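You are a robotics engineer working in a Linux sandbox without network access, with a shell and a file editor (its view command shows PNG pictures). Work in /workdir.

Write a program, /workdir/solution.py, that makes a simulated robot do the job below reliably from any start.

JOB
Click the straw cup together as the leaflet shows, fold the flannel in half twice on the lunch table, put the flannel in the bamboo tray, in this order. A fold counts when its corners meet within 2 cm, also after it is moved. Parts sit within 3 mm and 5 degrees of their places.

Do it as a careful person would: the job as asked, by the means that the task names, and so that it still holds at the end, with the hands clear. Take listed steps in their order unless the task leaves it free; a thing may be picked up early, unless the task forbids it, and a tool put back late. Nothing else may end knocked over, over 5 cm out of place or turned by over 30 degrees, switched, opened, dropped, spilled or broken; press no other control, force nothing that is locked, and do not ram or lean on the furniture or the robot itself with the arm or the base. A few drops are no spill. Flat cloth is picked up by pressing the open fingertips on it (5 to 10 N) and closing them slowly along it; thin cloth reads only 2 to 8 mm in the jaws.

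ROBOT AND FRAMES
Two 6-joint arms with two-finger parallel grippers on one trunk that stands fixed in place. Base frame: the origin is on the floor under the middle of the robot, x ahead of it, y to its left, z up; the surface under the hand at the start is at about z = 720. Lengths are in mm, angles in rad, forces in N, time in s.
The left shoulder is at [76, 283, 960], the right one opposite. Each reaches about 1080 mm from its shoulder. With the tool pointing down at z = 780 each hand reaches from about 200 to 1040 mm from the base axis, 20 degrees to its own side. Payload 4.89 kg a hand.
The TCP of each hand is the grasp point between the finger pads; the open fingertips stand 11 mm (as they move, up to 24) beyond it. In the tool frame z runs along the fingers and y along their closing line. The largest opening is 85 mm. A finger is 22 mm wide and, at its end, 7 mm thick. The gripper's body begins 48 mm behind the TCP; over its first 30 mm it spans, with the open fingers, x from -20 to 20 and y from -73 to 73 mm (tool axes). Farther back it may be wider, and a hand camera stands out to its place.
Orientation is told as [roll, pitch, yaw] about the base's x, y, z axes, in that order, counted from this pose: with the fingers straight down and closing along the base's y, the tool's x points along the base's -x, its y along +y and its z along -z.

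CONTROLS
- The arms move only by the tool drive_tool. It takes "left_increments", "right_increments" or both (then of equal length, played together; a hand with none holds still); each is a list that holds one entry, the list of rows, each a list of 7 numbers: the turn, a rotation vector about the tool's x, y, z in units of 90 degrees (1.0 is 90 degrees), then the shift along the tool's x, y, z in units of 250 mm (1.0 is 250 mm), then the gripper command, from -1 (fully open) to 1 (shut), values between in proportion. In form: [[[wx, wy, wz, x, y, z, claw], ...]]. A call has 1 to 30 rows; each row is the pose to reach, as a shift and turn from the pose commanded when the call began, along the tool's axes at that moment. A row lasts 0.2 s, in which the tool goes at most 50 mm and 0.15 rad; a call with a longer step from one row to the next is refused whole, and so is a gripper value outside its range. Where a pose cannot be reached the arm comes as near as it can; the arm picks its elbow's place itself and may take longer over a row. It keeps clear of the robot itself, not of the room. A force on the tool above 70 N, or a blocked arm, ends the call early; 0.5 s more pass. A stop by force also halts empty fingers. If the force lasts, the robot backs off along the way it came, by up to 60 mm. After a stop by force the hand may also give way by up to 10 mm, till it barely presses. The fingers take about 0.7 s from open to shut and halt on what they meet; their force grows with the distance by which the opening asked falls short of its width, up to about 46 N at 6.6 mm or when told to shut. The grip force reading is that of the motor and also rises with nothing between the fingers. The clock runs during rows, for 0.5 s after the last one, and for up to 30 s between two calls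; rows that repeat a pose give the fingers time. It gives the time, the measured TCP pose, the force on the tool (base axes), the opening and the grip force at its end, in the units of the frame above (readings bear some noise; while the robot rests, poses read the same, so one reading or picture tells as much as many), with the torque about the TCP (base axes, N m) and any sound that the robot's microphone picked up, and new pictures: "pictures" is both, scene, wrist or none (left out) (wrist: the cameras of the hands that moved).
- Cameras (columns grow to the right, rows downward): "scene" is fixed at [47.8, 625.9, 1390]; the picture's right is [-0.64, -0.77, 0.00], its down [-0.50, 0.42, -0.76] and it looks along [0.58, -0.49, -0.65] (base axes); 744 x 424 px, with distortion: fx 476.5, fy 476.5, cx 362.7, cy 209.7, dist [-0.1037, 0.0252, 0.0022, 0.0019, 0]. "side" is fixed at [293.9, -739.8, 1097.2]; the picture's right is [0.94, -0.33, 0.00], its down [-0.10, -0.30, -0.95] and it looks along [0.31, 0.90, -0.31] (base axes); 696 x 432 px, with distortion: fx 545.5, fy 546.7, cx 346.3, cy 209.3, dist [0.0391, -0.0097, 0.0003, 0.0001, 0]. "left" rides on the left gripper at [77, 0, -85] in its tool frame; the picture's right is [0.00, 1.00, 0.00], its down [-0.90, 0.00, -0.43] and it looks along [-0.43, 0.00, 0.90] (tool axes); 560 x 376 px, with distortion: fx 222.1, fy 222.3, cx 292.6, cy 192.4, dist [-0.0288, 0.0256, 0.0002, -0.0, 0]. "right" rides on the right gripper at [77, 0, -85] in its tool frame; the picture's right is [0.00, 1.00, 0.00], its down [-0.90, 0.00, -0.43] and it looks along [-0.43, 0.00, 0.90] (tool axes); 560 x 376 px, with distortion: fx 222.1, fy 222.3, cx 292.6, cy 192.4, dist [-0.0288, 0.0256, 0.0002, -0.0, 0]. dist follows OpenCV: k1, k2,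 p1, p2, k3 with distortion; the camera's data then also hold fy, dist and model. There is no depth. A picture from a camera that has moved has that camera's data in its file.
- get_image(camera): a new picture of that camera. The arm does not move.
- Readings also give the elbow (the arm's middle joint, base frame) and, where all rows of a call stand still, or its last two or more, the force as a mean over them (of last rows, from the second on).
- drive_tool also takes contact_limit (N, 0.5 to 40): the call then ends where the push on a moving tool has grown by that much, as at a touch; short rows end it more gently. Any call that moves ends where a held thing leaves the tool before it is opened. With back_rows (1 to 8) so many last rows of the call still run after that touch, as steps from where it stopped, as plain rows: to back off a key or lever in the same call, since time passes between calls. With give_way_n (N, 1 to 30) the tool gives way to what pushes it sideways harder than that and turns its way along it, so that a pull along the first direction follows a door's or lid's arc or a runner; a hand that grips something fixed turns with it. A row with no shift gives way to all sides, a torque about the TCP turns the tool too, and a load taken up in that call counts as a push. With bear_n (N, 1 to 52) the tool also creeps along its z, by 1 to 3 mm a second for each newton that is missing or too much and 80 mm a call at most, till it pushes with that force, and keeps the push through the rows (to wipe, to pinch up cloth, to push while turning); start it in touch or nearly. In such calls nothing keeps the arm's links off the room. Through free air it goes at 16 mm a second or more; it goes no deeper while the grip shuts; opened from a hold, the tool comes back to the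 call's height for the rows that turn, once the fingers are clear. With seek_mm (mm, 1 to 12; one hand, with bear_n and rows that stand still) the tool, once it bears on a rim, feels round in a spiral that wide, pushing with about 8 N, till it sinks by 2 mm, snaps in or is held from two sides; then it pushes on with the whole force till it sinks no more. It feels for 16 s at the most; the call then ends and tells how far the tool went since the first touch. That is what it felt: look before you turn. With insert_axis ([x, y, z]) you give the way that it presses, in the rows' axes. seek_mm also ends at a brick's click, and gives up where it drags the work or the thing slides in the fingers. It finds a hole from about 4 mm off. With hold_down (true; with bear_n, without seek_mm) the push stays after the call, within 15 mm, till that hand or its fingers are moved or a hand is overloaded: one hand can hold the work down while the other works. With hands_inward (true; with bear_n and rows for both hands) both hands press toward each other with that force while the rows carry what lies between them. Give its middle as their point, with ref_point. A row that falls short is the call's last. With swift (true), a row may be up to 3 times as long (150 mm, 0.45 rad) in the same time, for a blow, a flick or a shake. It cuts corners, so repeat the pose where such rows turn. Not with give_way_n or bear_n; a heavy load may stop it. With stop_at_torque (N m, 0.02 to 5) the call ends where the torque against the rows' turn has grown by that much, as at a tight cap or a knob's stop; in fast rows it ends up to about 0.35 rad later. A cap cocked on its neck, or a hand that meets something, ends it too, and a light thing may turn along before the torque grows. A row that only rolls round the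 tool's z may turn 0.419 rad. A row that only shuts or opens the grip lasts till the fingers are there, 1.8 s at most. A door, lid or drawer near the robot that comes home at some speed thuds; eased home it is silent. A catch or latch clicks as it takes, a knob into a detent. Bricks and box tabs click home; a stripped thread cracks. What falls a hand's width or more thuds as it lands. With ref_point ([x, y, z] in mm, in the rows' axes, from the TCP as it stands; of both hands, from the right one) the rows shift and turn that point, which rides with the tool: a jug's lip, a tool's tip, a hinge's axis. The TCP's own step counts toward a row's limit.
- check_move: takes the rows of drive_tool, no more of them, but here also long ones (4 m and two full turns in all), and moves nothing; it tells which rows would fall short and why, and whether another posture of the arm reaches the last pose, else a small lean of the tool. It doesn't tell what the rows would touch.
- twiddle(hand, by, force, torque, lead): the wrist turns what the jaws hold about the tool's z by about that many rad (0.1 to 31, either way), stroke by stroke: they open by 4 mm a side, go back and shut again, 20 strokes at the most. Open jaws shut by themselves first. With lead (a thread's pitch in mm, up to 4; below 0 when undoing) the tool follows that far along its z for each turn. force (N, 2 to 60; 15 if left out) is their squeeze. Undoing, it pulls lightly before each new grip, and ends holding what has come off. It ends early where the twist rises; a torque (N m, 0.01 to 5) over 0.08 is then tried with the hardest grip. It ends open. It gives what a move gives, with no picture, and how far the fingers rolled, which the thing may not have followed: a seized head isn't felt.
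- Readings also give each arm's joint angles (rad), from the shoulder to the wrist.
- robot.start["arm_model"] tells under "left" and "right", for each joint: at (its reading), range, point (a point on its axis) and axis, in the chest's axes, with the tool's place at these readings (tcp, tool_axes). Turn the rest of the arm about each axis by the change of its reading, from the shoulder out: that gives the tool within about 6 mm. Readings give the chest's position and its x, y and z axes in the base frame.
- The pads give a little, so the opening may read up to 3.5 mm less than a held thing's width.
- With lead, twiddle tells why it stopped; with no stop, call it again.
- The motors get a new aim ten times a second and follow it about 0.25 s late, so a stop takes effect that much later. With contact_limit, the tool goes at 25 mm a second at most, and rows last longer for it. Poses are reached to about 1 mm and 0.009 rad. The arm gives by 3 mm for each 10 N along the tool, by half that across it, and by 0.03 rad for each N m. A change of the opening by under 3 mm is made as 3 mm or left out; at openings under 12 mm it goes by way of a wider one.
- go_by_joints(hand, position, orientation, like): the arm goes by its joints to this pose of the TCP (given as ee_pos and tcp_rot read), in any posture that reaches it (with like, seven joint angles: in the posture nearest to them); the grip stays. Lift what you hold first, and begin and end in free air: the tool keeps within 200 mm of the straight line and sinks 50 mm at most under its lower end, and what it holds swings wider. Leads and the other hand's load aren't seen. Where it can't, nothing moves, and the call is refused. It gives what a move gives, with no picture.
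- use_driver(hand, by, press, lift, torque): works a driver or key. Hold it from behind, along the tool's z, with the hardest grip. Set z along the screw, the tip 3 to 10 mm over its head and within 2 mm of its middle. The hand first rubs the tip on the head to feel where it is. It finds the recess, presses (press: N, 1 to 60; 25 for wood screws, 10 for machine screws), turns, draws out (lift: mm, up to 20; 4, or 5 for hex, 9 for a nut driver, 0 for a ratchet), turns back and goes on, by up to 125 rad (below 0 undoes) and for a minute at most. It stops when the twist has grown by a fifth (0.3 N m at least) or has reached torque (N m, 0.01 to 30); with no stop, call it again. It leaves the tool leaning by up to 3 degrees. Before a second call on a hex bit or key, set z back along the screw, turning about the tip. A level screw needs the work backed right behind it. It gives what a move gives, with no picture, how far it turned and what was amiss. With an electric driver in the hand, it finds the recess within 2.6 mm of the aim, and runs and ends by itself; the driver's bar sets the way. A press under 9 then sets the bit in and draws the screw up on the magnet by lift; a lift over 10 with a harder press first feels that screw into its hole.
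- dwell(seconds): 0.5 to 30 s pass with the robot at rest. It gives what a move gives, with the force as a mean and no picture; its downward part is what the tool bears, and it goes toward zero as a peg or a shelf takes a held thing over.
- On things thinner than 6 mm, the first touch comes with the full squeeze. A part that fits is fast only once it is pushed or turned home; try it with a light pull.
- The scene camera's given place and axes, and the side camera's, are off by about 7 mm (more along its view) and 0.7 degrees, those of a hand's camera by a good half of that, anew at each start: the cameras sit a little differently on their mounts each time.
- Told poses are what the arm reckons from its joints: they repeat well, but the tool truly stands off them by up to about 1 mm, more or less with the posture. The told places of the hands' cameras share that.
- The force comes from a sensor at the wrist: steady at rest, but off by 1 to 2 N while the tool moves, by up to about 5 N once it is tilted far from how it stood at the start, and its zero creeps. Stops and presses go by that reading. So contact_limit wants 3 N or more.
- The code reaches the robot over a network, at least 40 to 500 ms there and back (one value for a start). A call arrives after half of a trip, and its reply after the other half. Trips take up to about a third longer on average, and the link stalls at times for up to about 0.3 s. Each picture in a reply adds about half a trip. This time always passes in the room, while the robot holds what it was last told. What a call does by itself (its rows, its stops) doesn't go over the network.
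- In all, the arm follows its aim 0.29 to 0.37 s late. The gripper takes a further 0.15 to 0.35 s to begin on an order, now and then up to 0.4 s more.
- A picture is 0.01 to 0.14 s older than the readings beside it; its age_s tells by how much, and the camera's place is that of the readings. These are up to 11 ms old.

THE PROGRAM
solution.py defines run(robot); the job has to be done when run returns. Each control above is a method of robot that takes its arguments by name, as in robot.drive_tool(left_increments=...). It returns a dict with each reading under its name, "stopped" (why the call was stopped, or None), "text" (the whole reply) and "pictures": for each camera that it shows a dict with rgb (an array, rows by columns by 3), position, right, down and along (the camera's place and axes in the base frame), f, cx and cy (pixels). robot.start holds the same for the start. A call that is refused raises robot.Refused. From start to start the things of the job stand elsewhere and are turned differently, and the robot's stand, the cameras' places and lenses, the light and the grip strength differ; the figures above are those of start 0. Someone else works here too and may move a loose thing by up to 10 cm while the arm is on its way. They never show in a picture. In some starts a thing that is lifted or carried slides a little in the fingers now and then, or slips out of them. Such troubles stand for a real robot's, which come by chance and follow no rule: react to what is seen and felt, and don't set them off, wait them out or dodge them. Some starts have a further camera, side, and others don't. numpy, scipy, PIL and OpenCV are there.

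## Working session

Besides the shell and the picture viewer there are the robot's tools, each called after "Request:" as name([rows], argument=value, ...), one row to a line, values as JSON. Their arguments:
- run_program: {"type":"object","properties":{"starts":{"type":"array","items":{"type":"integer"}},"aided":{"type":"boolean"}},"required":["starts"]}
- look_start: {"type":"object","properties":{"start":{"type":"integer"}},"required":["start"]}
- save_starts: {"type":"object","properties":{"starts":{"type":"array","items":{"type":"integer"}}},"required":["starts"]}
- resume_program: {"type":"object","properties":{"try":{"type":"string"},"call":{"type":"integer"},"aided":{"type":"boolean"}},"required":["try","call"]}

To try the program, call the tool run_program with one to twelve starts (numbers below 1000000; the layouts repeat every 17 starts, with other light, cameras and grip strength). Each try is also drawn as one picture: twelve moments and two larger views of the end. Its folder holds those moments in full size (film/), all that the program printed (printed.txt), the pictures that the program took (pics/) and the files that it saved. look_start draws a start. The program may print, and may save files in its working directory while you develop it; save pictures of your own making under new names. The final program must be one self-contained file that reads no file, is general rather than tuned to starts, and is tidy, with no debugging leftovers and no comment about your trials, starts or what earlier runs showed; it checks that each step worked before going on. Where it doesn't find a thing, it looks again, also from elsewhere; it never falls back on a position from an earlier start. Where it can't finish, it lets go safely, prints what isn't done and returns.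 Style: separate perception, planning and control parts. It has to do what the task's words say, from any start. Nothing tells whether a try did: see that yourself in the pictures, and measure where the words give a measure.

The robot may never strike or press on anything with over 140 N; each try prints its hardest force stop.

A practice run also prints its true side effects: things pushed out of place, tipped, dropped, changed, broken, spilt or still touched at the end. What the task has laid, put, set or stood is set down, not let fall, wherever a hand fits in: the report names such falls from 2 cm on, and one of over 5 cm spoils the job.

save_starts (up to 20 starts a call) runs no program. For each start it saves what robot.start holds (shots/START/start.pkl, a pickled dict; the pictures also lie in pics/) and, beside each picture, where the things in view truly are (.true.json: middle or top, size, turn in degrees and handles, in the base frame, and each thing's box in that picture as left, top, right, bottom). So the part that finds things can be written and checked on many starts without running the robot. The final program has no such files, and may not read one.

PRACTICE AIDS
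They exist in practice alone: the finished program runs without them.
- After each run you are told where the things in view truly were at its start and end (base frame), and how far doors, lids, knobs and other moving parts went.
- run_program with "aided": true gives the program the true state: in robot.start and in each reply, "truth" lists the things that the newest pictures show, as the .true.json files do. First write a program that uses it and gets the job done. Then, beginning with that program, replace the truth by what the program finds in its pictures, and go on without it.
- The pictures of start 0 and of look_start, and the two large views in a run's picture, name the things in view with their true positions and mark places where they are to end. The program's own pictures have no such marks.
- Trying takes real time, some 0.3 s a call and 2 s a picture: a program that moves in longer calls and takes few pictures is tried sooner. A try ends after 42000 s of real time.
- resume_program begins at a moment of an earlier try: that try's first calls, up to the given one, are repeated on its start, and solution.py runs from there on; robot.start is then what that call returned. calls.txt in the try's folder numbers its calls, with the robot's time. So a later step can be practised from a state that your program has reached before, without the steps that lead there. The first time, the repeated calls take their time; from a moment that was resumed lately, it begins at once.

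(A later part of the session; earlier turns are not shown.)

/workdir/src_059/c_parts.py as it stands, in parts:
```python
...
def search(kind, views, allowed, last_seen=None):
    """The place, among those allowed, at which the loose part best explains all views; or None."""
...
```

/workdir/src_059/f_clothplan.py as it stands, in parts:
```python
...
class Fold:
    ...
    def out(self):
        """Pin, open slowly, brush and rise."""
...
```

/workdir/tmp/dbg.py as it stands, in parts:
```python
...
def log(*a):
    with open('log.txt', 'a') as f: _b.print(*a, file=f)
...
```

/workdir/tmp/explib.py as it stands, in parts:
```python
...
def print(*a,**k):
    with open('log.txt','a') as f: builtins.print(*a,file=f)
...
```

```bash
cd /workdir; grep -n -A45 '>> fold_once' runs/060_start468/log.txt | cut -c1-260 | head -70; ls runs/060_start468/ runs/060_start468/pics | head -50
```

```text
129:>> fold_once
130->> keep_to_the_strip
131->> pinch . 11
132-   178.2 l n10 [756.5, 50.7, 57.1] > [756.0, 50.4, 55.9] y-46 l4 F[-0.2, 0.0, 1.1] g46.3/0.0  
133-   178.2 r n10 [760.5, -231.5, 57.1] > [761.2, -231.2, 57.1] y40 l4 F[0.4, 0.4, 0.4] g46.3/0.1  
134->> feel_heights left .
135-   179.4 l n2 [756.5, 50.7, 41.1] > [756.1, 50.5, 39.9] y-46 l4 F[-0.1, -0.4, 1.0] g46.3/0.0  
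136-   181.6 l n12 [756.5, 50.7, 6.1] > [756.0, 50.5, 26.7] y-46 l4 F[-0.3, 0.2, 1.8] g46.3/0.5 3.5 stopped in row 8 (left hand): the force on the tool changed by as much as w 
137-   183.0 l n3 [760.8, 54.8, 33.3] > [760.5, 55.0, 33.3] y-46 l13 F[0.0, -0.1, -0.1] g46.3/0.1  
138-   184.5 l n12 [760.8, 54.8, -1.7] > [760.6, 55.4, 26.4] y-46 l13 F[-0.5, 0.1, 1.1] g46.3/0.1 3.5 stopped in row 4 (left hand): the force on the tool changed by as much as w 
139-<< feel_heights  (3.65, -1.21)
140->> feel_heights right .
141-   185.7 r n2 [760.5, -231.5, 41.1] > [761.4, -231.2, 41.7] y40 l4 F[-0.2, 0.1, 0.6] g46.3/0.0  
142-   187.9 r n12 [760.5, -231.5, 6.1] > [762.0, -231.2, 28.3] y40 l4 F[0.2, 0.1, 2.0] g46.3/0.2 3.5 stopped in row 7 (right hand): the force on the tool changed by as much as  
143-   189.2 r n3 [764.3, -236.0, 34.9] > [763.5, -236.0, 34.7] y40 l13 F[0.1, -0.9, -0.5] g46.3/0.1  
144-   190.8 r n12 [764.3, -236.0, -0.1] > [763.6, -235.9, 27.8] y40 l13 F[-0.2, -1.8, 1.1] g46.3/0.1 3.5 stopped in row 4 (right hand): the force on the tool changed by as much as  
145-<< feel_heights  (5.25, 0.19)
146-   218.1 l n30 [744.7, 39.3, 23.1] > [745.8, 39.9, 25.5] y-46 l7 F[1.6, 1.3, 4.9] g4.1/4.6  
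147-   218.1 r n30 [750.0, -218.9, 24.7] > [751.3, -219.5, 27.6] y40 l7 F[1.3, -2.0, 5.2] g4.1/10.8  
148-   219.3 l n2 [744.7, 39.3, 23.1] > [745.8, 39.9, 25.5] y-46 l7 F[1.7, 1.4, 4.7] g4.1/4.2  
149-   219.3 r n2 [750.0, -218.9, 24.7] > [751.3, -219.5, 27.6] y40 l7 F[1.0, -2.0, 5.1] g4.1/10.6  
150-   220.5 l n2 [744.7, 39.3, 38.1] > [744.7, 39.5, 37.6] y-46 l7 F[0.4, -0.5, -0.2] g4.1/4.1  
151-   220.5 r n2 [750.0, -218.9, 39.7] > [749.7, -218.7, 39.3] y40 l7 F[-0.4, -0.7, -0.4] g4.1/10.9  
152-<< pinch  5.25
153-   225.3 l n20 [494.9, 36.4, 43.9] > [495.2, 36.2, 44.2] y-136 l12 F[-0.1, 0.0, 0.2] g2.4/42.6  
154-   225.3 r n20 [497.0, -188.2, 43.9] > [496.5, -188.1, 43.5] y130 l12 F[1.0, 0.3, 0.3] g3.6/8.5  
155-   231.1 l n23 [459.3, 73.7, 124.7] > [459.6, 73.6, 124.9] y-136 l12 F[-0.5, 0.3, -0.6] g45.6/0.1  
156-   231.1 r n23 [457.4, -221.3, 124.7] > [458.2, -221.4, 124.9] y130 l12 F[0.2, 0.1, -0.4] g46.3/0.0  
157->> lies_neatly 1
158->> observe right [493.0, 31.8, 0.0] 5 330
159-   236.3 l n22 [598.0, 229.8, 250.0] > [598.8, 229.3, 250.5] y-0 l0 F[-0.1, -0.2, -0.2] g85.3/0.1  
160-   241.3 r n21 [557.4, 31.8, 235.1] > [557.6, 31.8, 234.8] y-0 l8 F[-0.2, -0.9, -0.3] g85.3/0.1 wrist  
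161-<< find_flannel . Patch(whole True area 0.533 c [530.0, -94.0] hd -0.6 sides [300.0, 158.0, 295.0, 150.0] rag 12 corners [[459.0, 57.0], [448.0, -243.0], [606.0, -243.0], [609.0, 52.0]] tips [[459.5, 52.0], [455.1, -240.6], [594.8, -250.8], [605.4, 54.0]])
162-<< observe  Patch(whole True area 0.533 c [530.0, -94.0] hd -0.6 sides [300.0, 158.0, 295.0, 150.0] rag 12 corners [[459.0, 57.0], [448.0, -243.0], [606.0, -243.0], [609.0, 52.0]] tips [[459.5, 52.0], [455.1, -240.6], [594.8, -250.8], [605.4, 54.0]])
163-   CLOTH seen [[457.0, 53.0, 3.0], [455.0, -242.0, 4.0], [458.0, -185.0, 16.0], [473.0, 54.0, 14.0]] open 0.52 top 36.0 c [532.0, -89.0] max 297
164-<< lies_neatly  True
165->> fold_again
166-   245.3 r n15 [568.0, -530.2, 260.0] > [567.9, -530.2, 260.7] y0 l0 F[-0.2, 0.5, 0.0] g85.3/0.1  
167->> pinch . 11
168-   248.9 l n14 [485.9, -221.1, 55.7] > [485.9, -221.6, 55.9] y-2 l0 F[-0.2, 0.4, 0.2] g64.4/0.0  
169->> feel_heights left .
170-   250.1 l n2 [485.9, -221.1, 39.7] > [486.1, -221.1, 40.4] y-2 l0 F[-0.3, -0.1, 0.4] g64.4/0.0  
171-   252.5 l n12 [485.9, -221.1, 4.7] > [486.1, -221.5, 24.1] y-2 l0 F[-0.3, -0.1, 2.5] g64.4/0.6 3.5 stopped in row 8 (left hand): the force on the tool changed by as much as w 
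172-   253.7 l n2 [485.8, -224.2, 30.4] > [485.4, -223.9, 28.9] y-2 l13 F[0.0, -0.3, -0.3] g64.4/0.0  
173-   255.2 l n12 [485.8, -224.2, -4.6] > [485.7, -224.5, 24.8] y-2 l13 F[-0.4, 0.6, 1.4] g64.4/0.1 3.5 stopped in row 4 (left hand): the force on the tool changed by as much as w 
174-<< feel_heights  (6.41, -1.22)
runs/060_start468/:
calls.txt
film
film.png
log.txt
pics
printed.txt
solution.py

runs/060_start468/pics:
000_left.json
000_left.png
000_right.json
000_right.png
000_scene.json
000_scene.png
000_side.json
000_side.png
002_right.json
002_right.png
004_right.json
004_right.png
008_right.json
008_right.png
010_right.json
010_right.png
011_right.json
011_right.png
013_right.json
013_right.png
015_right.json
015_right.png
016_right.json
016_right.png
020_right.json
020_right.png
029_right.json
029_right.png
030_right.json
030_right.png
031_right.json
031_right.png
034_left.json
034_left.png
041_left.json
041_left.png
043_left.json
043_left.png
073_right.json
073_right.png
```

```bash
cd /workdir; cat tmp/f1view.py; cat tmp/low.py; cat src/b_view.py; ls tmp
```

```text
import sys; sys.path.insert(0,'/workdir/tmp')
from inhand import *
def looks(pats,stage):
    """views at lies_neatly(stage), with the true corners"""
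    for d in sorted(sum((glob.glob(f'/workdir/runs/{p}') for p in pats),[])):
        pics=sorted(glob.glob(d+'/pics/*_right.png'))[1:]
        if not pics: continue
        L=open(d+'/log.txt').read().split('\n'); cam=Camera(); n=-1; view(pics[0],cam,85); st=None
        for i,l in enumerate(L):
            if re.match(r'   [\d.]+ r n',l) and ' wrist ' in l: n+=1
            m=re.search(r'EDGE ([\d.]+).*mount (\[.*?\]) table ([\d.]+)',l)
            if m: cam.mount=np.array(eval(m[2]))/[1,1,1,57,57,57]; table=float(m[3]); edge=float(m[1])
            if l.startswith('>> lies_neatly'): st=int(l.split()[-1])
            if l.startswith('<< lies_neatly'): st=None
            if l.startswith('   CLOTH seen') and st==stage and n<len(pics):
                yield d[-3:],view(pics[n],cam,85,table),np.array(eval(re.search(r'\[\[.*?\]\]',l)[0]),float),edge
if __name__=='__main__':
    T=[]
    for nm,v,C,edge in looks(sys.argv[1].split(','),1):
        c=C[np.argmin(C[:,1])]*[1,1,0]+[55,45,8]
        im,_,pl=seen_from_above(v,v.rgb,c,(170,150),.55)
        im=(np.clip(im*.9,0,1)*255).astype(np.uint8)[...,::-1].copy()
        for k in C:
            q=v.on_level(v.project(k),8)-pl[0,0]; cv2.circle(im,(int(q[1]/.55),int(q[0]/.55)),3,(255,0,0),1)
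        cv2.putText(im,nm,(5,20),0,.6,(0,0,0),2); T.append(im[:305,:270])
    T=T[:18]; T+=[0*T[0]]*(-len(T)%6)
    cv2.imwrite('/tmp/a.png',np.vstack([np.hstack(T[i:i+6]) for i in range(0,len(T),6)]))
import re,glob,sys,numpy as np,collections
SEAT=dict(liner=8,band=46,lid=89,straw=17,mouthpiece=131,cover=101);H=dict(liner=90,band=14,lid=28,straw=124,mouthpiece=30,cover=68)
D=collections.defaultdict(list)
for f in sorted(sum((glob.glob(f'runs/{p}_*/log.txt') for p in sys.argv[1:]),[])):
    L=open(f).read().split('\n')
    for i,l in enumerate(L):
        m=re.match(r'>> lower_into_cup (\w+) mid (\[.*?\]) ax (\[.*?\])',l)
        if m: k=m[1]; mid=np.array(eval(m[2])); ax=np.array(eval(m[3])); i0=i
        if l.startswith('<< lower_into_cup'):
            seg=L[i0:i]; z=[re.search(r'> \[.*?, .*?, (.*?)\] y',x) for x in seg]; z=[float(x[1]) for x in z if x][-1]
            foot=z+mid@ax-H[k]/2
            feel=sum('>> feel' in x for x in seg); taps=sum(' 3.5 ' in x for x in seg)
            D[k+(' side' if ax[2]>-.8 else '')].append(f"{'' if 'True' in l else 'NO'}{foot-SEAT[k]:.0f}{'f' if feel else ''}{'t%d'%taps if taps else ''}")
for k,v in D.items(): print(k,' '.join(v))
# ---------------------------------------------------------------------------
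# Perception: pictures
# ---------------------------------------------------------------------------

class Camera:
    """What has been learnt about a hand camera."""

    def __init__(self):
        self.mount = np.zeros(6)    # shift (mm) and turn (rad) from the told place, in its own axes
        self.gains = None           # colour balance that gives the table a set tone


class View:
    """A hand camera's picture without lens distortion, with the hand's pose at that time."""

    def __init__(self, shot, camera, table_height, tcp, tool_axes, gap):
        self.camera, self.tcp, self.tool_axes, self.gap = camera, tcp, tool_axes, gap
        self.told_eye = np.array(shot['position'], float) - table_height * Z
        u, _, vt = np.linalg.svd(np.column_stack([shot['right'], shot['down'], shot['along']]))
        self.told_axes = u @ vt
        self.focal = np.array([shot['f'], shot.get('fy', shot['f'])], float)
        self.centre = np.array([shot['cx'], shot['cy']], float)
        raw = np.asarray(shot['rgb'])[..., :3].astype(np.float32)
        self.size = np.array(raw.shape[1::-1])
        matrix = np.array([[self.focal[0], 0, self.centre[0]], [0, self.focal[1], self.centre[1]], [0, 0, 1]])
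        maps = cv2.initUndistortRectifyMap(matrix, np.array(shot.get('dist', np.zeros(5)), float), None,
                                           matrix, tuple(int(n) for n in self.size), cv2.CV_32FC1)
        raw = cv2.remap(raw, *maps, cv2.INTER_CUBIC, borderMode=cv2.BORDER_REPLICATE).clip(0, 255)
        inside = np.all([(m >= 1) & (m <= n - 2) for m, n in zip(maps, self.size)], 0)
        self.clear = inside & ~self._hand_mask()
        if camera.gains is None:
            camera.gains = table_balance(raw[self.clear])
        self.rgb = raw * camera.gains
        self.rgb /= np.percentile(self.rgb[self.clear].max(1), 75)
        hsv = cv2.cvtColor(cv2.GaussianBlur(self.rgb, (0, 0), .6), cv2.COLOR_RGB2HSV)
        self.hue, self.saturation, self.value = cv2.split(hsv)
        self._masks = {}

    def pose(self, mount=None):
        mount = self.camera.mount if mount is None else mount
        return (self.told_eye + self.told_axes @ mount[:3],
                self.told_axes @ Rotation.from_rotvec(mount[3:]).as_matrix())

    @property
    def eye(self):
        return self.pose()[0]

    def project(self, points, mount=None):
        eye, axes = self.pose(mount)
        local = (np.asarray(points, float) - eye) @ axes
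        return local[..., :2] / np.maximum(local[..., 2:], 1) * self.focal + self.centre

    def on_level(self, pixels, z):
        """Where the rays of these pixels meet the level z."""
        eye, axes = self.pose()
        flat = (np.asarray(pixels, float) - self.centre) / self.focal
        rays = np.concatenate([flat, np.ones_like(flat[..., :1])], -1) @ axes.T
        return eye + rays * (z - eye[2]) / np.minimum(rays[..., 2:], -1e-3)

    def sample(self, image, pixels):
        return map_coordinates(image.astype(np.float32, copy=False), [pixels[..., 1], pixels[..., 0]], order=1)

    def _hand_mask(self):
        mask = np.zeros(self.size[::-1], np.uint8)
        for corners in box_corners(hand_boxes(self.gap)[2:]):
            pixels = self.project(self.tcp + corners @ self.tool_axes.T)
            cv2.fillConvexPoly(mask, cv2.convexHull(pixels.clip(-3000, 3000).astype(np.int32)), 1)
        return cv2.dilate(mask, np.ones((9, 9), np.uint8)) > 0

    def behind_hand(self, points, margin=1.5):
        """Which points the fingers hide."""
        start = (points - self.tcp) @ self.tool_axes
        way = (self.eye - self.tcp) @ self.tool_axes - start
        way = np.where(np.abs(way) < 1e-6, 1e-6, way)
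        boxes = hand_boxes(self.gap)[2:, :, None]
        a, b = (boxes[:, 0] - margin - start) / way, (boxes[:, 1] + margin - start) / way
        enter, leave = np.minimum(a, b).max(2), np.maximum(a, b).min(2)
        return ((enter < leave) & (leave > 0) & (enter < 1)).any(0)

    def mask(self, kind):
        """The pixels in a part's colour."""
        if kind.name not in self._masks:
            found = np.any([((self.hue - low) % 360 <= high - low)
                            & (self.saturation >= pale) & (self.saturation <= full)
                            for low, high, pale, full in kind.colours], 0)
            self._masks[kind.name] = (found & (self.value > .1)).astype(np.float32)
        return self._masks[kind.name]


def table_balance(pixels):
    """Channel gains from a picture that mostly shows the light wooden table."""
    brightness = pixels.sum(1)
    light = pixels[brightness > np.percentile(brightness, 45)]
    unburnt = light[light.max(1) < 250]
    tone = np.median(unburnt if len(unburnt) > 2000 else light, 0)
    return (np.array([1, .87, .64]) / tone).astype(np.float32)


a.png
a.txt
an11.py
b.png
b.txt
build.py
camlib.py
cases.py
ce.py
ce2.py
ce3.py
clean_055.py.txt
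cm.py
col.py
cor.py
cor2.py
cuponly.py
dbg.py
dec.py
drop.py
e1.py
e10.py
e11.py
e12.py
e13.py
e14.py
e15.py
e16.py
e17.py
e18.py
e19.py
e2.py
e20.py
e21.py
e22.py
e23.py
e24.py
e25.py
e26.py
e27.py
e28.py
e29.py
e3.py
e4.py
e40.py
e41.py
e42.py
e43.py
e44.py
e45.py
e46.py
e5.py
e6.py
e7.py
e8.py
e9.py
ed.py
ev.py
exp10.py
exp11.py
exp12.py
exp13.py
exp14.py
exp14_full.py
exp7.py
exp8.py
exp9.py
explib.py
f1pics.py
f1view.py
f2pics.py
far.py
fit_ev.py
fs2.py
fs3.py
fs4.py
fs5.py
fs6.py
fsum.sh
full.py
g1.py
geo.py
grips.py
held.py
hem.py
inhand.py
lib.py
lm.py
logtool.py
loop.py
low.py
m.png
mc.py
mkres.py
mm.py
mock.py
mont.py
nocup.py
o.png
o1.txt
o2.txt
packs.py
peek.py
pinchview.py
pk.py
pk1.py
pk2.py
pk3.py
pk4.py
pk5.py
plib.py
probe.py
quick.py
reach.py
reg.py
reg2.py
res.py
room.py
sc.py
seat.py
src_before_e6
st.py
state.py
strips.py
sum.sh
sv.py
t1.py
t10.py
t11.py
t12.py
t13.py
t14.py
t15.py
t16.py
t2.py
t20.py
t21.py
t22.py
t23.py
t24.py
t3.py
t4.py
t5.py
t6.py
t7.py
t8.py
t9.py
tamp.py
tp.py
un.py
undo.py
var.py
```

```bash
cd /workdir; python3 tmp/f1view.py '060_*' && cp /tmp/a.png tmp/a.png; ls runs/054_start423/pics | wc -l
```

```text
52
```

View /workdir/tmp/a.png

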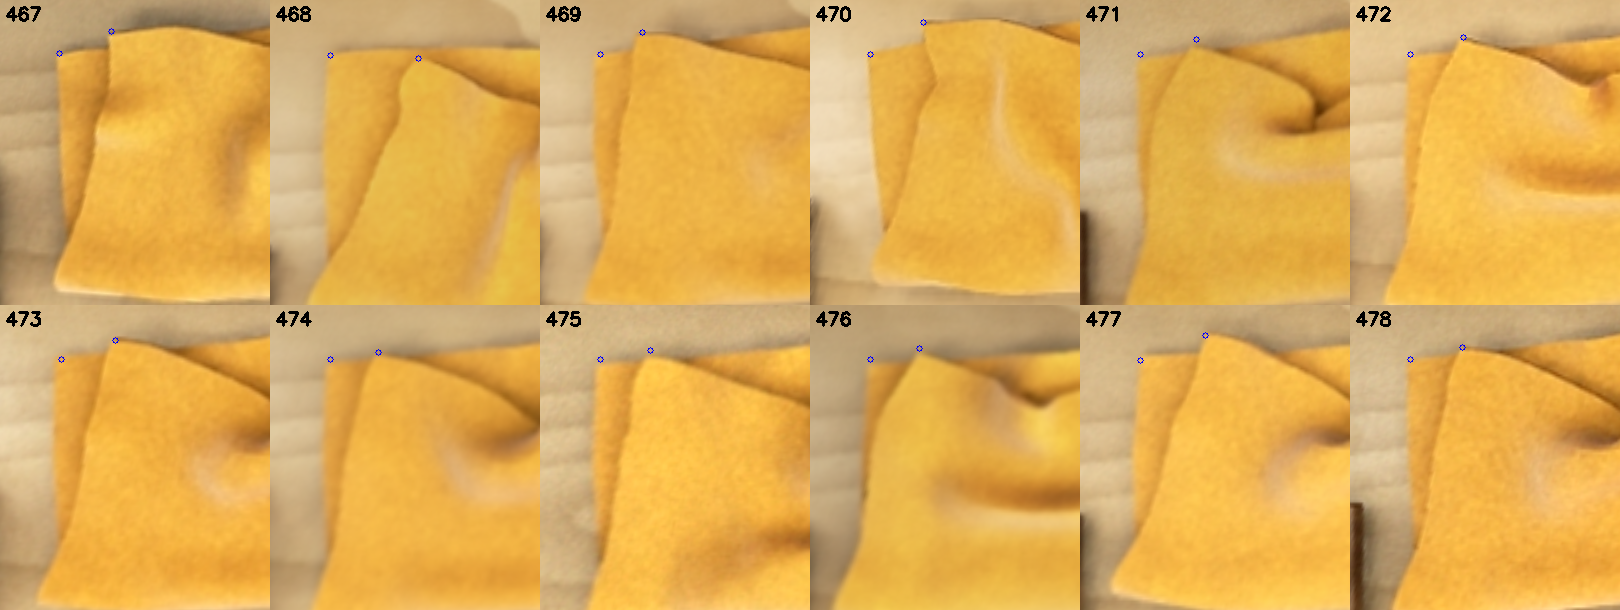

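```bash
cd /workdir; cat > tmp/gf.py <<'EOF'
import sys,glob,re
for d in sorted(sum((glob.glob(f'/workdir/runs/{p}_start*') for p in sys.argv[1:]),[])):
    L=open(d+'/log.txt').read().split('\n'); out=[]
    for i,l in enumerate(L):
        if l.startswith('<< pinch'):
            g=lambda x:(re.search(r' g([\d.]+/[\d.]+)',x) or [0,''])[1]
            two=' l n' in L[i-2] and ' r n' in L[i-1]
            out.append(' '.join(f'{g(x):9}' for x in (L[i-2:i]+L[i+1:i+3] if two else [L[i-1]])))
    print(d[-3:],' | '.join(out))
EOF
python3 tmp/gf.py 053 054 060; cat src/g_control.py | head -150; grep -c 'lies_neatly  False' runs/*/log.txt | grep -v ':0'
```

```text
413 5.5/4.0   | 5.3/41.2  | 4.3/7.8   2.4/42.2  4.3/8.1   2.4/41.5  | 6.5/41.7 
414 4.8/10.2  | 4.8/42.9  | 4.0/4.7   2.3/42.7  4.0/4.6   2.3/42.6  | 6.8/32.0 
416 3.6/32.0  | 7.5/9.4   | 2.7/31.5  2.4/32.3  2.7/31.9  2.4/31.6  | 7.2/25.1 
417 5.2/5.0   | 6.3/10.8  | 3.0/35.8  2.2/35.9  3.0/35.7  2.2/36.2  | 7.0/22.0 
418 5.5/2.7   | 5.2/30.1  | 4.8/6.0   2.8/29.3  4.8/5.9   2.8/29.3  | 7.2/29.4 
419 5.1/4.6   | 6.5/20.5  | 2.4/34.5  2.4/33.8  2.4/34.0  2.4/33.8  | 6.8/30.8 
420 4.8/7.2   | 6.0/10.0  | 4.4/6.2   2.3/44.2  4.4/6.7   2.3/44.1  | 6.4/44.0 
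421 3.6/35.3  | 5.9/13.9  | 2.3/36.1  2.3/35.9  2.3/35.8  2.3/36.3  | 6.8/36.1 
422 4.3/11.4  | 6.1/17.8  | 2.3/39.0  3.5/5.0   2.3/38.9  3.5/5.3   | 6.4/39.2 
425 4.7/7.9   | 6.5/20.9  | 3.6/9.8   3.6/7.1   3.2/8.7   3.6/6.7   | 7.2/25.8 
427 3.9/48.1  | 6.8/14.3  | 4.4/7.1   2.3/48.0  4.4/6.4   2.3/48.2  | 6.8/33.6 
432 6.0/8.6   | 6.5/38.9  | 2.3/39.0  6.0/4.6   2.3/38.7  6.0/4.3   | 6.8/39.0 
423 3.5/40.6  | 5.6/41.1  | 3.5/7.3   2.4/40.5  3.2/6.7   2.4/41.1  | 6.7/29.8 
424 4.8/9.5   | 5.6/43.7  | 4.0/4.2   2.4/44.6  2.4/43.5  2.4/43.8  | 6.8/37.1 
426 3.7/44.1  | 5.4/43.6  | 2.4/43.1  2.4/43.8  2.4/43.4  2.4/43.8  | 6.8/32.2 
428 4.8/9.2   | 5.5/36.6  | 2.4/36.9  3.6/5.3   2.4/36.8  3.6/3.8   | 6.7/28.0 
429 3.6/40.0  | 6.4/19.4  | 3.6/9.7   3.6/6.0   3.1/8.6   3.1/5.7   | 6.4/39.5 
430 3.7/40.4  | 3.9/40.2  | 4.4/6.6   3.7/5.2   4.4/5.6   3.7/4.9   | 6.9/26.9 
431 4.0/41.0  | 6.3/16.4  | 2.3/40.7  2.3/40.6  2.3/40.8  2.3/40.5  | 6.3/40.5 
433 4.7/7.6   | 6.8/8.9   | 2.9/26.5  2.9/32.8  2.9/26.4  2.5/32.6  | 6.8/32.6 
434 4.8/8.8   | 6.5/20.6  | 2.4/38.0  3.7/6.7   2.4/37.2  3.7/6.8   | 7.5/15.3 
435 3.5/40.3  | 4.0/40.6  | 4.0/12.5  3.5/6.3   4.0/12.4  3.3/5.4   | 7.7/15.4 
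437 4.0/34.6  | 6.0/6.7   | 4.4/8.1   2.8/35.0  4.4/7.5   2.8/34.9  | 6.8/29.0 
449 6.5/8.2   | 5.6/28.5  | 4.7/33.8  | 4.3/13.7  | 3.7/17.9  | 4.0/48.6  | 2.5/48.8  3.1/49.0  2.5/48.7  3.1/48.1  | 7.8/17.2 
467 5.5/4.1   | 6.6/11.3  | 2.7/30.8  3.1/30.6  2.3/29.8  2.7/31.0  | 7.4/21.3 
468 4.8/9.9   | 5.6/42.8  | 4.1/4.1   4.1/10.9  2.4/42.6  3.6/8.5   | 5.6/42.1 
469 3.6/46.0  | 6.0/5.2   | 4.1/10.0  2.4/46.5  4.1/9.7   2.4/46.8  | 6.8/31.7 
470 5.6/3.5   | 5.9/32.0  | 2.5/31.6  4.5/4.2   2.5/32.0  2.5/31.8  | 6.4/31.7 
471 4.8/8.1   | 6.4/10.6  | 4.3/7.9   2.4/39.5  4.1/7.6   2.4/40.2  | 6.4/39.9 
472 4.3/9.2   | 6.7/6.9   | 3.5/6.6   2.9/37.9  3.5/5.8   2.3/37.4  | 6.7/33.1 
473 4.0/39.5  | 5.8/39.0  | 2.9/39.2  2.9/30.4  2.5/38.8  2.5/29.2  | 6.5/38.3 
474 5.6/4.8   | 8.0/9.2   | 2.4/35.8  2.4/35.9  2.4/35.6  2.4/35.7  | 6.8/35.7 
475 4.1/33.6  | 6.9/13.9  | 2.8/30.2  2.8/14.7  2.4/29.5  2.8/13.3  | 7.1/24.6 
476 3.6/38.3  | 6.3/20.1  | 3.1/16.2  2.3/37.3  2.7/15.9  2.3/38.2  | 6.7/32.0 
477 4.3/11.8  | 3.9/44.6  | 2.7/39.8  2.3/44.8  2.3/39.6  2.3/44.9  | 6.6/34.5 
478 4.9/10.4  | 4.3/37.1  | 3.2/36.2  3.5/6.3   3.2/36.8  3.5/5.1   | 6.7/36.4 
# ---------------------------------------------------------------------------
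# Control
# ---------------------------------------------------------------------------

class Arm:
    """One arm: its readings, the pose last commanded, and its simple moves."""

    def __init__(self, rig, side):
        self.rig, self.side, self.camera = rig, side, Camera()
        self.base = at(rig.robot.start['arm_model'][side]['point'][0], 0)
        self.aim = Way(self.tcp, self.tool_axes, WIDE_OPEN)

    def reading(self, name):
        return np.array(self.rig.readings[f'{self.side}_{name}'], float)

    @property
    def tcp(self):
        return self.reading('ee_pos') - self.rig.table_height * Z

    @property
    def tool_axes(self):
        return Rotation.from_euler('xyz', self.reading('tcp_rot')).as_matrix() @ pointing_down(0)

    @property
    def gap(self):
        return float(self.reading('finger_gap'))

    @property
    def force(self):
        return self.reading('contact_force')

    @property
    def laden(self):
        return self.gap > 1.5 and self.reading('grip_force') > 4

    @property
    def yaw(self):
        return attitude(self.aim.axes, heading(self.aim.place - self.base))[1]

    def take_pose_as_aim(self):
        self.aim = Way(self.tcp, self.tool_axes, self.aim.opening)

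    def row(self, way):
        turning = Rotation.from_matrix(self.aim.axes.T @ way.axes).as_rotvec() / (np.pi / 2)
        shift = (way.place - self.aim.place) @ self.aim.axes / 250
        return [float(v) for v in (*turning, *shift, np.clip(1 - 2 * way.opening / WIDE_OPEN, -1, 1))]

    def between(self, start, end, count):
        """Poses from one to another, turning the way that the wrist's last joint allows."""
        (lean, yaw), (last_lean, last_yaw) = (attitude(w.axes, heading(w.place - self.base)) for w in (start, end))
        return [Way(start.place + t * (end.place - start.place),
                    Rotation.from_rotvec(lean + t * (last_lean - lean)).as_matrix()
                    @ pointing_down(yaw + t * (last_yaw - yaw)), end.opening)
                for t in np.arange(1, count + 1) / count]

    def rows_needed(self, start, end, step):
        axes = [start.axes] + [way.axes for way in self.between(start, end, 6)]
        turning = 6 * max(Rotation.from_matrix(a.T @ b).magnitude() for a, b in zip(axes, axes[1:]))
        return max(1, int(np.ceil(max(np.linalg.norm(end.place - start.place) / step, turning / .135))))

    def can_reach(self, *ways):
        rows, start = [], self.aim
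        for way in ways:
            way = way._replace(opening=self.aim.opening)
            rows += [self.row(w) for w in self.between(start, way, 4)]
            start = way
        return 'short' not in self.rig.robot.check_move(**{f'{self.side}_increments': [rows]})['text']

    def go(self, *ways, **options):
        return self.rig.drive({self: ways}, **options)

    def look(self, *ways, **options):
        """Move, come to rest and take a picture."""
        self.go(*(ways or [Way()]), hold=2, pictures='wrist', **options)
        return View(self.rig.pictures[self.side], self.camera, self.rig.table_height,
                    self.tcp, self.tool_axes, self.gap)

    def risen(self, level):
        return within_reach(self.aim._replace(place=at(self.aim.place, max(level, self.aim.place[2]))), self.base)

    def over_to(self, way, level=TRAVEL_LEVEL):
        """The ways that rise to a level, cross, and come down to a pose, or as near to it as the arm reaches."""
        level = max(level, min(self.aim.place[2], way.place[2]))
        above = way._replace(place=at(way.place, max(level, way.place[2])))
        return [self.risen(level), within_reach(above, self.base), within_reach(way, self.base)]

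    def shift(self, by, **options):
        return self.go(Way(self.aim.place + by), **options)

    def touch(self, place, force, step=4):
        """Move toward a place; tells whether something was met on the way."""
        return self.go(Way(place), step=step, contact_limit=force)

    def centre(self, point, target):
        """Bring a point of the tool frame exactly above a target."""
        for _ in range(3):
            error = (target - self.tcp - self.tool_axes @ point) * [1, 1, 0]
            if np.linalg.norm(error) < .25:
                break
            self.shift(error, hold=1)

    def press(self, force, resting, until):
        """Push down, by steps, till the force has grown this much or a condition holds; then ease off."""
        start = self.tcp[2]
        for share in (.5, .8, 1, 1, 1):
            missing = share * force - (self.force[2] - resting)
            if until() or start - self.tcp[2] > 9 or (share == 1 and missing < 2):
                break
            self.shift(-GIVE * abs(self.aim.axes[2, 2]).clip(.5) * max(missing, 2) * Z, step=3, hold=1)
        for _ in range(3):
            if self.force[2] - resting > 4:
                self.shift(GIVE * (self.force[2] - resting) * Z)

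    def tap_for_hole(self, rim, depth):
        """Set a long part down at ever more places around, where dragging its tip would only swing it.

        rim is the hand's level when the tip meets the rim. It ends where the tip goes past that, by depth at most.
        """
        middle = self.aim.place
        around = [radius * towards(angle) for radius, step in ((1.8, 60), (3.6, 30)) for angle in range(0, 360, step)]
        for offset in [0 * X] + around:
            self.go(Way(at(self.aim.place, rim + 4)), Way(at(middle + offset, rim + 4)), hold=1)
            if not self.touch(at(middle + offset, rim - depth), 3.5, step=1.5) or self.tcp[2] < rim - 9:
                return

    def feel_for_hole(self):
        self.go(Way(), hold=2, bear_n=12, seek_mm=4, insert_axis=[float(v) for v in -Z @ self.aim.axes])
        self.shift(Z * GIVE * max(self.force[2], 0))
        self.take_pose_as_aim()

    def let_go(self):
        """Set down whatever the fingers hold, open them and rise."""
        if self.aim.opening == WIDE_OPEN and self.tcp[2] > TRAVEL_LEVEL:
            return
        self.take_pose_as_aim()
        if self.laden:
            self.go(Way(at(self.aim.place, 28)), step=4, contact_limit=5, lenient=True)
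        self.go(Way(opening=min(self.gap + 24, WIDE_OPEN)), hold=2, lenient=True)
        self.go(self.risen(TRAVEL_LEVEL), step=25, lenient=True)


class Rig:
    """The robot: plays ways as rows, for one arm or both together."""

    def __init__(self, robot):
        self.robot, self.readings, self.pictures = robot, robot.start, {}
        self.table_height, self.clicks = TABLE_HEIGHT, 0
        self.left, self.right = Arm(self, 'left'), Arm(self, 'right')

    def set_table_level(self, z):
runs/030_start177/log.txt:4
runs/031_start189/log.txt:3
runs/031_start190/log.txt:3
runs/031_start194/log.txt:1
runs/031_start198/log.txt:3
runs/035_start260/log.txt:1
runs/038_start318/log.txt:2
runs/039_start323/log.txt:3
runs/039_start325/log.txt:2
runs/039_start328/log.txt:1
runs/039_start334/log.txt:1
runs/039_start335/log.txt:3
runs/039_start336/log.txt:1
runs/039_start337/log.txt:2
runs/039_start339/log.txt:3
runs/040_start347/log.txt:1
runs/044_start398/log.txt:1
runs/052_start415/log.txt:1
runs/054_start449/log.txt:2
```

```bash
cd /workdir; for b in $(ls runs | cut -c1-3 | sort -u | tail -32); do f=$(ls -d runs/${b}_* | head -1)/solution.py; n=$(ls -d runs/${b}_* | wc -l); if grep -q "def _variant" $f; then echo "== $b ($n)"; grep -E '^(CORNER_FLAP|FIRST_FOLD_AIM|SECOND_FOLD_AIM|SECOND_HOLD|BOW|SECOND_ARCH|FIRST_ARCH)' $f | cut -c1-100; sed -n '/def _variant/,/log(.VAR/p' $f | cut -c1-220; fi; done 2>/dev/null | head -230
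```

```text
== 029 (12)
CORNER_FLAP, FIRST_FLAP, SECOND_FLAP, SCOOP_DEPTH = 52.0, 40.0, 53.0, 81.0    # cloth that is taken 
FIRST_FOLD_AIM = {1: (-2.0, -2.0), -1: (5.0, 18.0)}
SECOND_FOLD_AIM = (-2.0, 8.0)
def _variant(k):
    i = _ORDER.index(k) if k in _ORDER else 0
    V = dict(DRAG_LIFT=(120, 120, 48, 48)[(i + 2) % 4], PIN2=bool(i % 2))
    if V['PIN2']: V['SECOND_FOLD_AIM'] = (-2, 2)
    globals().update(V); log('VAR', k, V)
== 031 (12)
CORNER_FLAP, FIRST_FLAP, SECOND_FLAP, SCOOP_DEPTH = 52.0, 40.0, 53.0, 81.0  # cloth taken between th
FIRST_FOLD_AIM = {1: (-2.0, 0.0), -1: (5.0, 20.0)}
SECOND_FOLD_AIM = (-2.0, 2.0)
BOW, LOW = 0.0, False
def _variant(k):
    G = {1: (-2, 2), -1: (3, 0)}
    V = {0: dict(SLACK=26, GATHERING_FORCE=3, FIRST_FOLD_AIM=G), 1: dict(SLACK=26, GATHERING_FORCE=8, FIRST_FOLD_AIM=G),
         2: dict(SLACK=32, GATHERING_FORCE=3, FIRST_FOLD_AIM=G), 3: dict(SLACK=32, GATHERING_FORCE=8, FIRST_FOLD_AIM=G),
         5: dict(SLACK=26, GATHERING_FORCE=5, FIRST_FOLD_AIM=G, GATHER_SHIFT=-20), 6: dict(SLACK=26, GATHERING_FORCE=5, FIRST_FOLD_AIM=G, GATHER_SHIFT=20),
         7: dict(SLACK=26, GATHERING_FORCE=5, FIRST_FOLD_AIM=G), 11: dict(SLACK=32, GATHERING_FORCE=5, FIRST_FOLD_AIM=G, GATHER_SHIFT=-20),
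         12: dict(SLACK=0, BOW=20, LOW=True), 13: dict(SLACK=0, BOW=35, LOW=True),
         14: dict(SLACK=0, BOW=35, LOW=False), 15: dict(SLACK=0, BOW=20, LOW=True)}.get(k, {})
    globals().update(V); log('VAR', k, {a: b for a, b in V.items() if a != 'FIRST_FOLD_AIM'})
== 032 (12)
CORNER_FLAP, FIRST_FLAP, SECOND_FLAP, SCOOP_DEPTH = 52.0, 40.0, 53.0, 81.0  # cloth taken between th
FIRST_FOLD_AIM = {1: (-2.0, 0.0), -1: (5.0, 20.0)}
SECOND_FOLD_AIM = (-2.0, 2.0)
BOW = {1: 0.0, -1: 40.0}
def _variant(k):
    i = _ORDER.index(k) if k in _ORDER else 0
    b = ((0, 40), (15, 55), (-10, 30), (35, 55))[i % 4]
    V = dict(BOW={1: b[0], -1: b[1]}, FIRST_FOLD_AIM={1: (0, 5), -1: (6, 16)})
    globals().update(V); log('VAR', k, b)
== 033 (12)
CORNER_FLAP, FIRST_FLAP, SECOND_FLAP, SCOOP_DEPTH = 52.0, 40.0, 53.0, 81.0  # cloth taken between th
FIRST_FOLD_AIM = {1: (2.0, 3.0), -1: (6.0, 5.0)}
SECOND_FOLD_AIM = (0.0, 11.0)
FIRST_ARCH = (37, 55, 65, 60, 42, 24, 15, 12)
SECOND_ARCH = (39, 55, 66, 69, 64, 51, 33, 12)
BOW = {1: (2, 4, 7, 9, 10, 7, 3, 0), -1: (7, 18, 31, 43, 45, 34, 13, 0)}
def _variant(k):
    i = _ORDER.index(k) if k in _ORDER else 0
    a, t = ((2, 28), (8, 28), (2, 34), (8, 34))[i % 4]
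    V = dict(FIRST_FOLD_AIM={1: (2, 3), -1: (6, a)}, INNER_SURPLUS=t)
    globals().update(V); log('VAR', k, (a, t))
== 034 (12)
CORNER_FLAP, FIRST_FLAP, SECOND_FLAP, SCOOP_DEPTH = 52.0, 40.0, 53.0, 81.0  # cloth taken between th
FIRST_FOLD_AIM = {1: (1.0, 5.0), -1: (6.0, 22.0)}
SECOND_FOLD_AIM = (1.0, 12.0)
FIRST_ARCH = (37, 55, 65, 60, 42, 24, 15, 12)
SECOND_ARCH = (39, 55, 66, 69, 64, 51, 33, 12)
BOW = {1: (2, 4, 7, 9, 10, 7, 3, 0), -1: (7, 18, 31, 43, 45, 34, 13, 0)}
SECOND_HOLD = 50.0                              # how far from the near hem the second fold takes ho
def _variant(k):
    i = _ORDER.index(k) if k in _ORDER else 0
    f, h = ((53, 50), (62, 50), (53, 65), (62, 65))[i % 4]
    V = dict(SECOND_FLAP=f, SECOND_HOLD=h, SECOND_ARCH=np.array(SECOND_ARCH) * np.r_[[(146 - f) / 93] * 7, 1], SCOOP_FORCE=(10, 15)[(i + i // 4) % 2])
    globals().update(V); log('VAR', k, (f, h, V['SCOOP_FORCE']))
== 035 (12)
CORNER_FLAP, FIRST_FLAP, SECOND_FLAP, SCOOP_DEPTH = 52.0, 40.0, 53.0, 81.0  # cloth taken between th
FIRST_FOLD_AIM = {1: (1.0, 6.0), -1: (5.0, 21.0)}
SECOND_FOLD_AIM = (-1.0, 12.0)
FIRST_ARCH = (37, 55, 65, 60, 42, 24, 15, 12)
SECOND_ARCH = (39, 55, 66, 69, 64, 51, 33, 12)
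BOW = {1: (2, 4, 7, 9, 10, 7, 3, 0), -1: (7, 18, 31, 43, 45, 34, 13, 0)}
SECOND_HOLD = 50.0                              # how far from the near hem the second fold takes ho
def _variant(k):
    i = _ORDER.index(k) if k in _ORDER else 0
    V = dict(RELEASE_LIFT=(9, 3, 22)[i % 3], SECOND_HOLD=(50, 62)[i // 3 % 2])
    globals().update(V); log('VAR', k, tuple(V.values()))
== 036 (12)
CORNER_FLAP, FIRST_FLAP, SECOND_FLAP, SCOOP_DEPTH = 52.0, 40.0, 53.0, 81.0  # cloth taken between th
FIRST_FOLD_AIM = {1: (1.0, 6.0), -1: (5.0, 21.0)}
SECOND_FOLD_AIM = (-1.0, 12.0)
FIRST_ARCH = (37, 55, 65, 60, 42, 24, 15, 12)
SECOND_ARCH = (39, 55, 66, 69, 64, 51, 33, 12)
BOW = {1: (2, 4, 7, 9, 10, 7, 3, 0), -1: (7, 18, 31, 43, 45, 34, 13, 0)}
SECOND_HOLD = 62.0                              # how far from the near hem the second fold takes ho
def _variant(k):
    i = _ORDER.index(k) if k in _ORDER else 0
    V = dict(FIRST_FLAP=(24, 30, 35)[i % 3], RELEASE_LIFT=(22, 30)[i // 3 % 2])
    globals().update(V); log('VAR', k, tuple(V.values()))
== 037 (12)
CORNER_FLAP, FIRST_FLAP, SECOND_FLAP, SCOOP_DEPTH = 52.0, 34.0, 53.0, 81.0  # cloth taken between th
FIRST_FOLD_AIM = {1: (0.0, 15.0), -1: (4.0, 20.0)}
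SECOND_FOLD_AIM = (-1.0, 12.0)
FIRST_ARCH = (37, 55, 65, 60, 42, 24, 15, 12)
SECOND_ARCH = (39, 55, 66, 69, 64, 51, 33, 12)
BOW = {1: (2, 4, 7, 9, 10, 7, 3, 0), -1: (7, 18, 31, 43, 45, 34, 13, 0)}
SECOND_HOLD = 62.0                              # how far from the near hem the second fold takes ho
def _variant(k):
    i = _ORDER.index(k) if k in _ORDER else 0
    f, h = ((53, 50), (45, 50), (45, 62), (39, 62))[i % 4]
    V = dict(SECOND_FLAP=f, SECOND_HOLD=h, SECOND_FOLD_AIM=(-1, 12 - .45 * (53 - f)))
    globals().update(V); log('VAR', k, (f, h))
== 038 (12)
CORNER_FLAP, FIRST_FLAP, SECOND_FLAP, SCOOP_DEPTH = 52.0, 34.0, 45.0, 81.0  # cloth taken between th
FIRST_FOLD_AIM = {1: (3.0, 11.0), -1: (6.0, 19.0)}
SECOND_FOLD_AIM = (2.0, 7.0)
FIRST_ARCH = (37, 55, 65, 60, 42, 24, 15, 12)
SECOND_ARCH = (39, 55, 66, 69, 64, 51, 33, 12)
BOW = {1: (2, 4, 7, 9, 10, 7, 3, 0), -1: (7, 18, 31, 43, 45, 34, 13, 0)}
SECOND_HOLD = 50.0                              # how far from the near hem the second fold takes ho
def _variant(k):
    i = _ORDER.index(k) if k in _ORDER else 0
    V = dict(_KIND=(18, 27, 0)[i % 3])
    globals().update(V); log('VAR', k, V['_KIND'])
== 039 (12)
CORNER_FLAP, FIRST_FLAP, SECOND_FLAP, SCOOP_DEPTH = 52.0, 34.0, 45.0, 81.0  # cloth taken between th
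FIRST_FOLD_AIM = {1: (3.0, 11.0), -1: (6.0, 19.0)}
SECOND_FOLD_AIM = (2.0, 7.0)
FIRST_ARCH = (37, 55, 65, 60, 42, 24, 15, 12)
SECOND_ARCH = (39, 55, 66, 69, 64, 51, 33, 12)
BOW = {1: (2, 4, 7, 9, 10, 7, 3, 0), -1: (7, 18, 31, 43, 45, 34, 13, 0)}
SECOND_HOLD = 50.0                              # how far from the near hem the second fold takes ho
def _variant(k):
    i = _ORDER.index(k) if k in _ORDER else 0
    V = dict(SECOND_HOLD=30, SECOND_FLAP=52, _SLANT=0, SECOND_FOLD_AIM=(2, 8), FIRST_FOLD_AIM={1: (3, 12), -1: (4, 17)})
    if i % 2:
        V = dict(SECOND_HOLD=0, SECOND_FLAP=58, _SLANT=-45, SECOND_FOLD_AIM=(6, 6), FIRST_FOLD_AIM={1: (3, 12), -1: (-10, 3)}, BOW={1: BOW[1], -1: (4, 10, 17, 24, 25, 19, 7, 0)})
    V.update(_H=(13, 17, 21)[i % 3], _YAW=(-45, 135)[i // 2 % 2])
    globals().update(V); log('VAR', k, 'AB'[i % 2], V['_H'], V['_YAW'])
== 040 (12)
CORNER_FLAP, FIRST_FLAP, SECOND_FLAP, SCOOP_DEPTH = 52.0, 34.0, 52.0, 81.0  # cloth taken between th
FIRST_FOLD_AIM = {1: (3.0, 10.0), -1: (6.0, 19.0)}
SECOND_FOLD_AIM = (0.0, 12.0)
FIRST_ARCH = (37, 55, 65, 60, 42, 24, 15, 12)
SECOND_ARCH = (39, 55, 66, 69, 64, 51, 33, 12)
BOW = {1: (2, 4, 7, 9, 10, 7, 3, 0), -1: (7, 18, 31, 43, 45, 34, 13, 0)}
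SECOND_HOLD = 30.0                              # how far from the near hem the second fold takes ho
def _variant(k):
    log('VAR', k)
== 041 (12)
CORNER_FLAP, FIRST_FLAP, SECOND_FLAP, SCOOP_DEPTH = 52.0, 34.0, 52.0, 81.0  # cloth taken between th
FIRST_FOLD_AIM = {1: (5.0, 6.0), -1: (10.0, 25.0)}
SECOND_FOLD_AIM = (-1.0, 14.0)
FIRST_ARCH = (37, 55, 65, 60, 42, 24, 15, 12)
SECOND_ARCH = (39, 55, 66, 69, 64, 51, 33, 12)
BOW = {1: (2, 4, 7, 9, 10, 7, 3, 0), -1: (7, 18, 31, 43, 45, 34, 13, 0)}
SECOND_HOLD = 30.0                              # how far from the near hem the second fold takes ho
def _variant(k):
    log('VAR', k)
== 042 (12)
CORNER_FLAP, FIRST_FLAP, SECOND_FLAP, SCOOP_DEPTH = 52.0, 34.0, 52.0, 64.0  # cloth taken between th
FIRST_FOLD_AIM = {1: (5.0, 7.0), -1: (10.0, 23.0)}
SECOND_FOLD_AIM = (-1.0, 16.0)
FIRST_ARCH = (37, 55, 65, 60, 42, 24, 15, 12)
SECOND_ARCH = (39, 55, 66, 69, 64, 51, 33, 12)
BOW = {1: (2, 4, 7, 9, 10, 7, 3, 0), -1: (7, 18, 31, 43, 45, 34, 13, 0)}
SECOND_HOLD = 30.0                              # how far from the near hem the second fold takes ho
def _variant(k):
    v = 'BC'[k % 2]
    globals().update(dict(B=dict(SCOOP_DEPTH=64), C=dict(SCOOP_DEPTH=48, FOUR_LAYERS=7))[v])
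    log('VAR', k, v)
== 043 (12)
CORNER_FLAP, FIRST_FLAP, SECOND_FLAP, SCOOP_DEPTH = 52.0, 34.0, 52.0, 77.0  # cloth taken between th
FIRST_FOLD_AIM = {1: (4.0, 9.0), -1: (7.0, 21.0)}
SECOND_FOLD_AIM = (0.0, 15.0)
FIRST_ARCH = (37, 55, 65, 60, 42, 24, 15, 12)
SECOND_ARCH = (39, 55, 66, 69, 64, 51, 33, 12)
BOW = {1: (2, 4, 7, 9, 10, 7, 3, 0), -1: (7, 18, 31, 43, 45, 34, 13, 0)}
SECOND_HOLD = 30.0                              # how far from the near hem the second fold takes ho
def _variant(k):
    v = 'LM'[k % 2]
    globals().update(dict(L=dict(CARRYING_HEIGHT=42), M=dict(CARRYING_HEIGHT=75))[v], FOUR_LAYERS=8.5)
    log('VAR', k, v)
== 044 (12)
CORNER_FLAP, FIRST_FLAP, SECOND_FLAP, SCOOP_DEPTH = 52.0, 34.0, 52.0, 80.0
FIRST_FOLD_AIM = {1: (4.0, 9.0), -1: (7.0, 21.0)}
SECOND_FOLD_AIM = (0.0, 15.0)
FIRST_ARCH = (37, 55, 65, 60, 42, 24, 15, 12)
SECOND_ARCH = (39, 55, 66, 69, 64, 51, 33, 12)
BOW = {1: (2, 4, 7, 9, 10, 7, 3, 0), -1: (7, 18, 31, 43, 45, 34, 13, 0)}
SECOND_HOLD = 30.0                              # how far from the near hem the second fold takes ho
def _variant(k):
    log('VAR', k, 'M')
== 052 (12)
CORNER_FLAP, FIRST_FLAP, SECOND_FLAP = 52.0, 34.0, 52.0     # cloth taken between the fingers
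FIRST_FOLD_AIM = {1: (4.0, 9.0), -1: (7.0, 21.0)}
SECOND_FOLD_AIM = (0.0, 15.0)
FIRST_ARCH = (37, 55, 65, 60, 42, 24, 15, 12)
SECOND_ARCH = (39, 55, 66, 69, 64, 51, 33, 12)
BOW = {1: (2, 4, 7, 9, 10, 7, 3, 0), -1: (7, 18, 31, 43, 45, 34, 13, 0)}
SECOND_HOLD = 30.0                              # how far from the near hem the second fold takes ho
def _variant(k):
    log('VAR', k, 'M')
== 053 (12)
CORNER_FLAP, FIRST_FLAP, SECOND_FLAP = 52.0, 34.0, 52.0     # cloth taken between the fingers
FIRST_FOLD_AIM = {1: (2.5, 10.0), -1: (7.0, 21.0)}
SECOND_FOLD_AIM = (-5.0, 17.0)
FIRST_ARCH = (37, 55, 65, 60, 42, 24, 15, 12)
SECOND_ARCH = (39, 55, 66, 69, 64, 51, 33, 12)
BOW = {1: (2, 4, 7, 9, 10, 7, 3, 0), -1: (7, 18, 31, 43, 45, 34, 13, 0)}
SECOND_HOLD = 30.0                              # how far from the near hem the second fold takes ho
def _variant(k):
    global TURN_STEPS
    TURN_STEPS = (9, 2, 25)[k % 3]
    log('VAR', k, TURN_STEPS)
== 054 (12)
CORNER_FLAP, FIRST_FLAP, SECOND_FLAP = 52.0, 34.0, 52.0     # cloth taken between the fingers
FIRST_FOLD_AIM = {1: (1.0, 10.0), -1: (9.0, 24.0)}
SECOND_FOLD_AIM = (-8.0, 17.0)
FIRST_ARCH = (37, 55, 65, 60, 42, 24, 15, 12)
SECOND_ARCH = (39, 55, 66, 69, 64, 51, 33, 12)
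BOW = {1: (2, 4, 7, 9, 10, 7, 3, 0), -1: (7, 18, 31, 43, 45, 34, 13, 0)}
SECOND_HOLD = 30.0                              # how far from the near hem the second fold takes ho
def _variant(k):
    log('VAR', k)
== 060 (12)
CORNER_FLAP, FIRST_FLAP, SECOND_FLAP = 52.0, 34.0, 52.0     # cloth taken between the fingers
FIRST_FOLD_AIM = {1: (1.0, 8.0), -1: (10.0, 26.0)}
SECOND_FOLD_AIM = (-8.0, 17.0)
FIRST_ARCH = (37, 55, 65, 60, 42, 24, 15, 12)
SECOND_ARCH = (39, 55, 66, 69, 64, 51, 33, 12)
BOW = {1: (2, 4, 7, 9, 10, 7, 3, 0), -1: (7, 18, 31, 43, 45, 34, 13, 0)}
SECOND_HOLD = 30.0                              # how far from the near hem the second fold takes ho
def _variant(k):
    log('VAR', k)
```

```bash
cd /workdir; for b in 040 041 042 043 044 045 046 047 048 049 052 053 054 055 060; do echo $b $(ls -d runs/${b}_* | wc -l) $(ls runs/${b}_*/pics/*_right.png 2>/dev/null | wc -l); done; cat tmp/inhand.py | head -30; python3 tmp/f1view.py '053_*,054_*' && cp /tmp/a.png tmp/a.png
```

```text
040 12 213
041 12 218
042 12 228
043 12 231
044 12 216
045 1 1
046 1 21
047 1 1
048 1 21
049 1 21
052 12 264
053 12 262
054 12 220
055 12 652
060 12 215
# rebuild the views at which fit_in_hand ran, from logs and pictures
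import re,glob,sys,json,pickle,numpy as np,cv2
sys.path.insert(0,'/workdir')
from solution import *
M=np.array([[0,1,0],[-.9027,0,-.4302],[-.4302,0,.9027]]).T
K={k.name:k for k in PARTS}
def view(f,cam,gap,table=720):
    j=json.load(open(f[:-4]+'.json')); j['rgb']=cv2.imread(f)[...,::-1]
    A=np.column_stack([j['right'],j['down'],j['along']])@M.T; u,_,vt=np.linalg.svd(A); A=u@vt
    tcp=np.array(j['position'])-table*Z-A@CAMERA_PLACE
    return View(j,cam,table,tcp,A,gap)
def cases(pats,names=('bring_over_cup',)):
    for d in sorted(sum((glob.glob(f'/workdir/runs/{p}') for p in pats),[])):
        pics=sorted(glob.glob(d+'/pics/*_right.png'))[1:]
        if not pics: continue
        L=open(d+'/log.txt').read().split('\n'); cam=Camera(); n=-1; view(pics[0],cam,85)
        for i,l in enumerate(L):
            if re.match(r'   [\d.]+ r n',l) and ' wrist ' in l: n+=1; gap=float(re.search(r' g([\d.]+)/',l)[1])
            m=re.search(r'mount (\[.*?\]) table ([\d.]+)',l)
            if m: cam.mount=np.array(eval(m[1]))/[1,1,1,57,57,57]; table=float(m[2])
            for nm in names:
                m=re.match(r'>> %s (\w+) mid (\[.*?\]) ax (\[.*?\])'%nm,l)
                if m:
                    k=K[m[1]]; ax=unit(eval(m[3])); held=Body(k,np.array(eval(m[2]))-ax*k.height/2,ax)
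                if l.startswith('<< '+nm):
                    h=re.search(r'mid (\[.*?\]) ax .*ERR (\[.*?\]) tilt (\d+)/(\d+)',L[i+1])
                    if h:
                        v=view(pics[n],cam,gap,table); true=(np.array(eval(h[1]))-np.array(eval(h[2]))-v.tcp)@v.tool_axes
                        yield d[-8:]+' '+nm[:3]+' '+pics[n][-13:-10],held,v,true,int(h[4])
```

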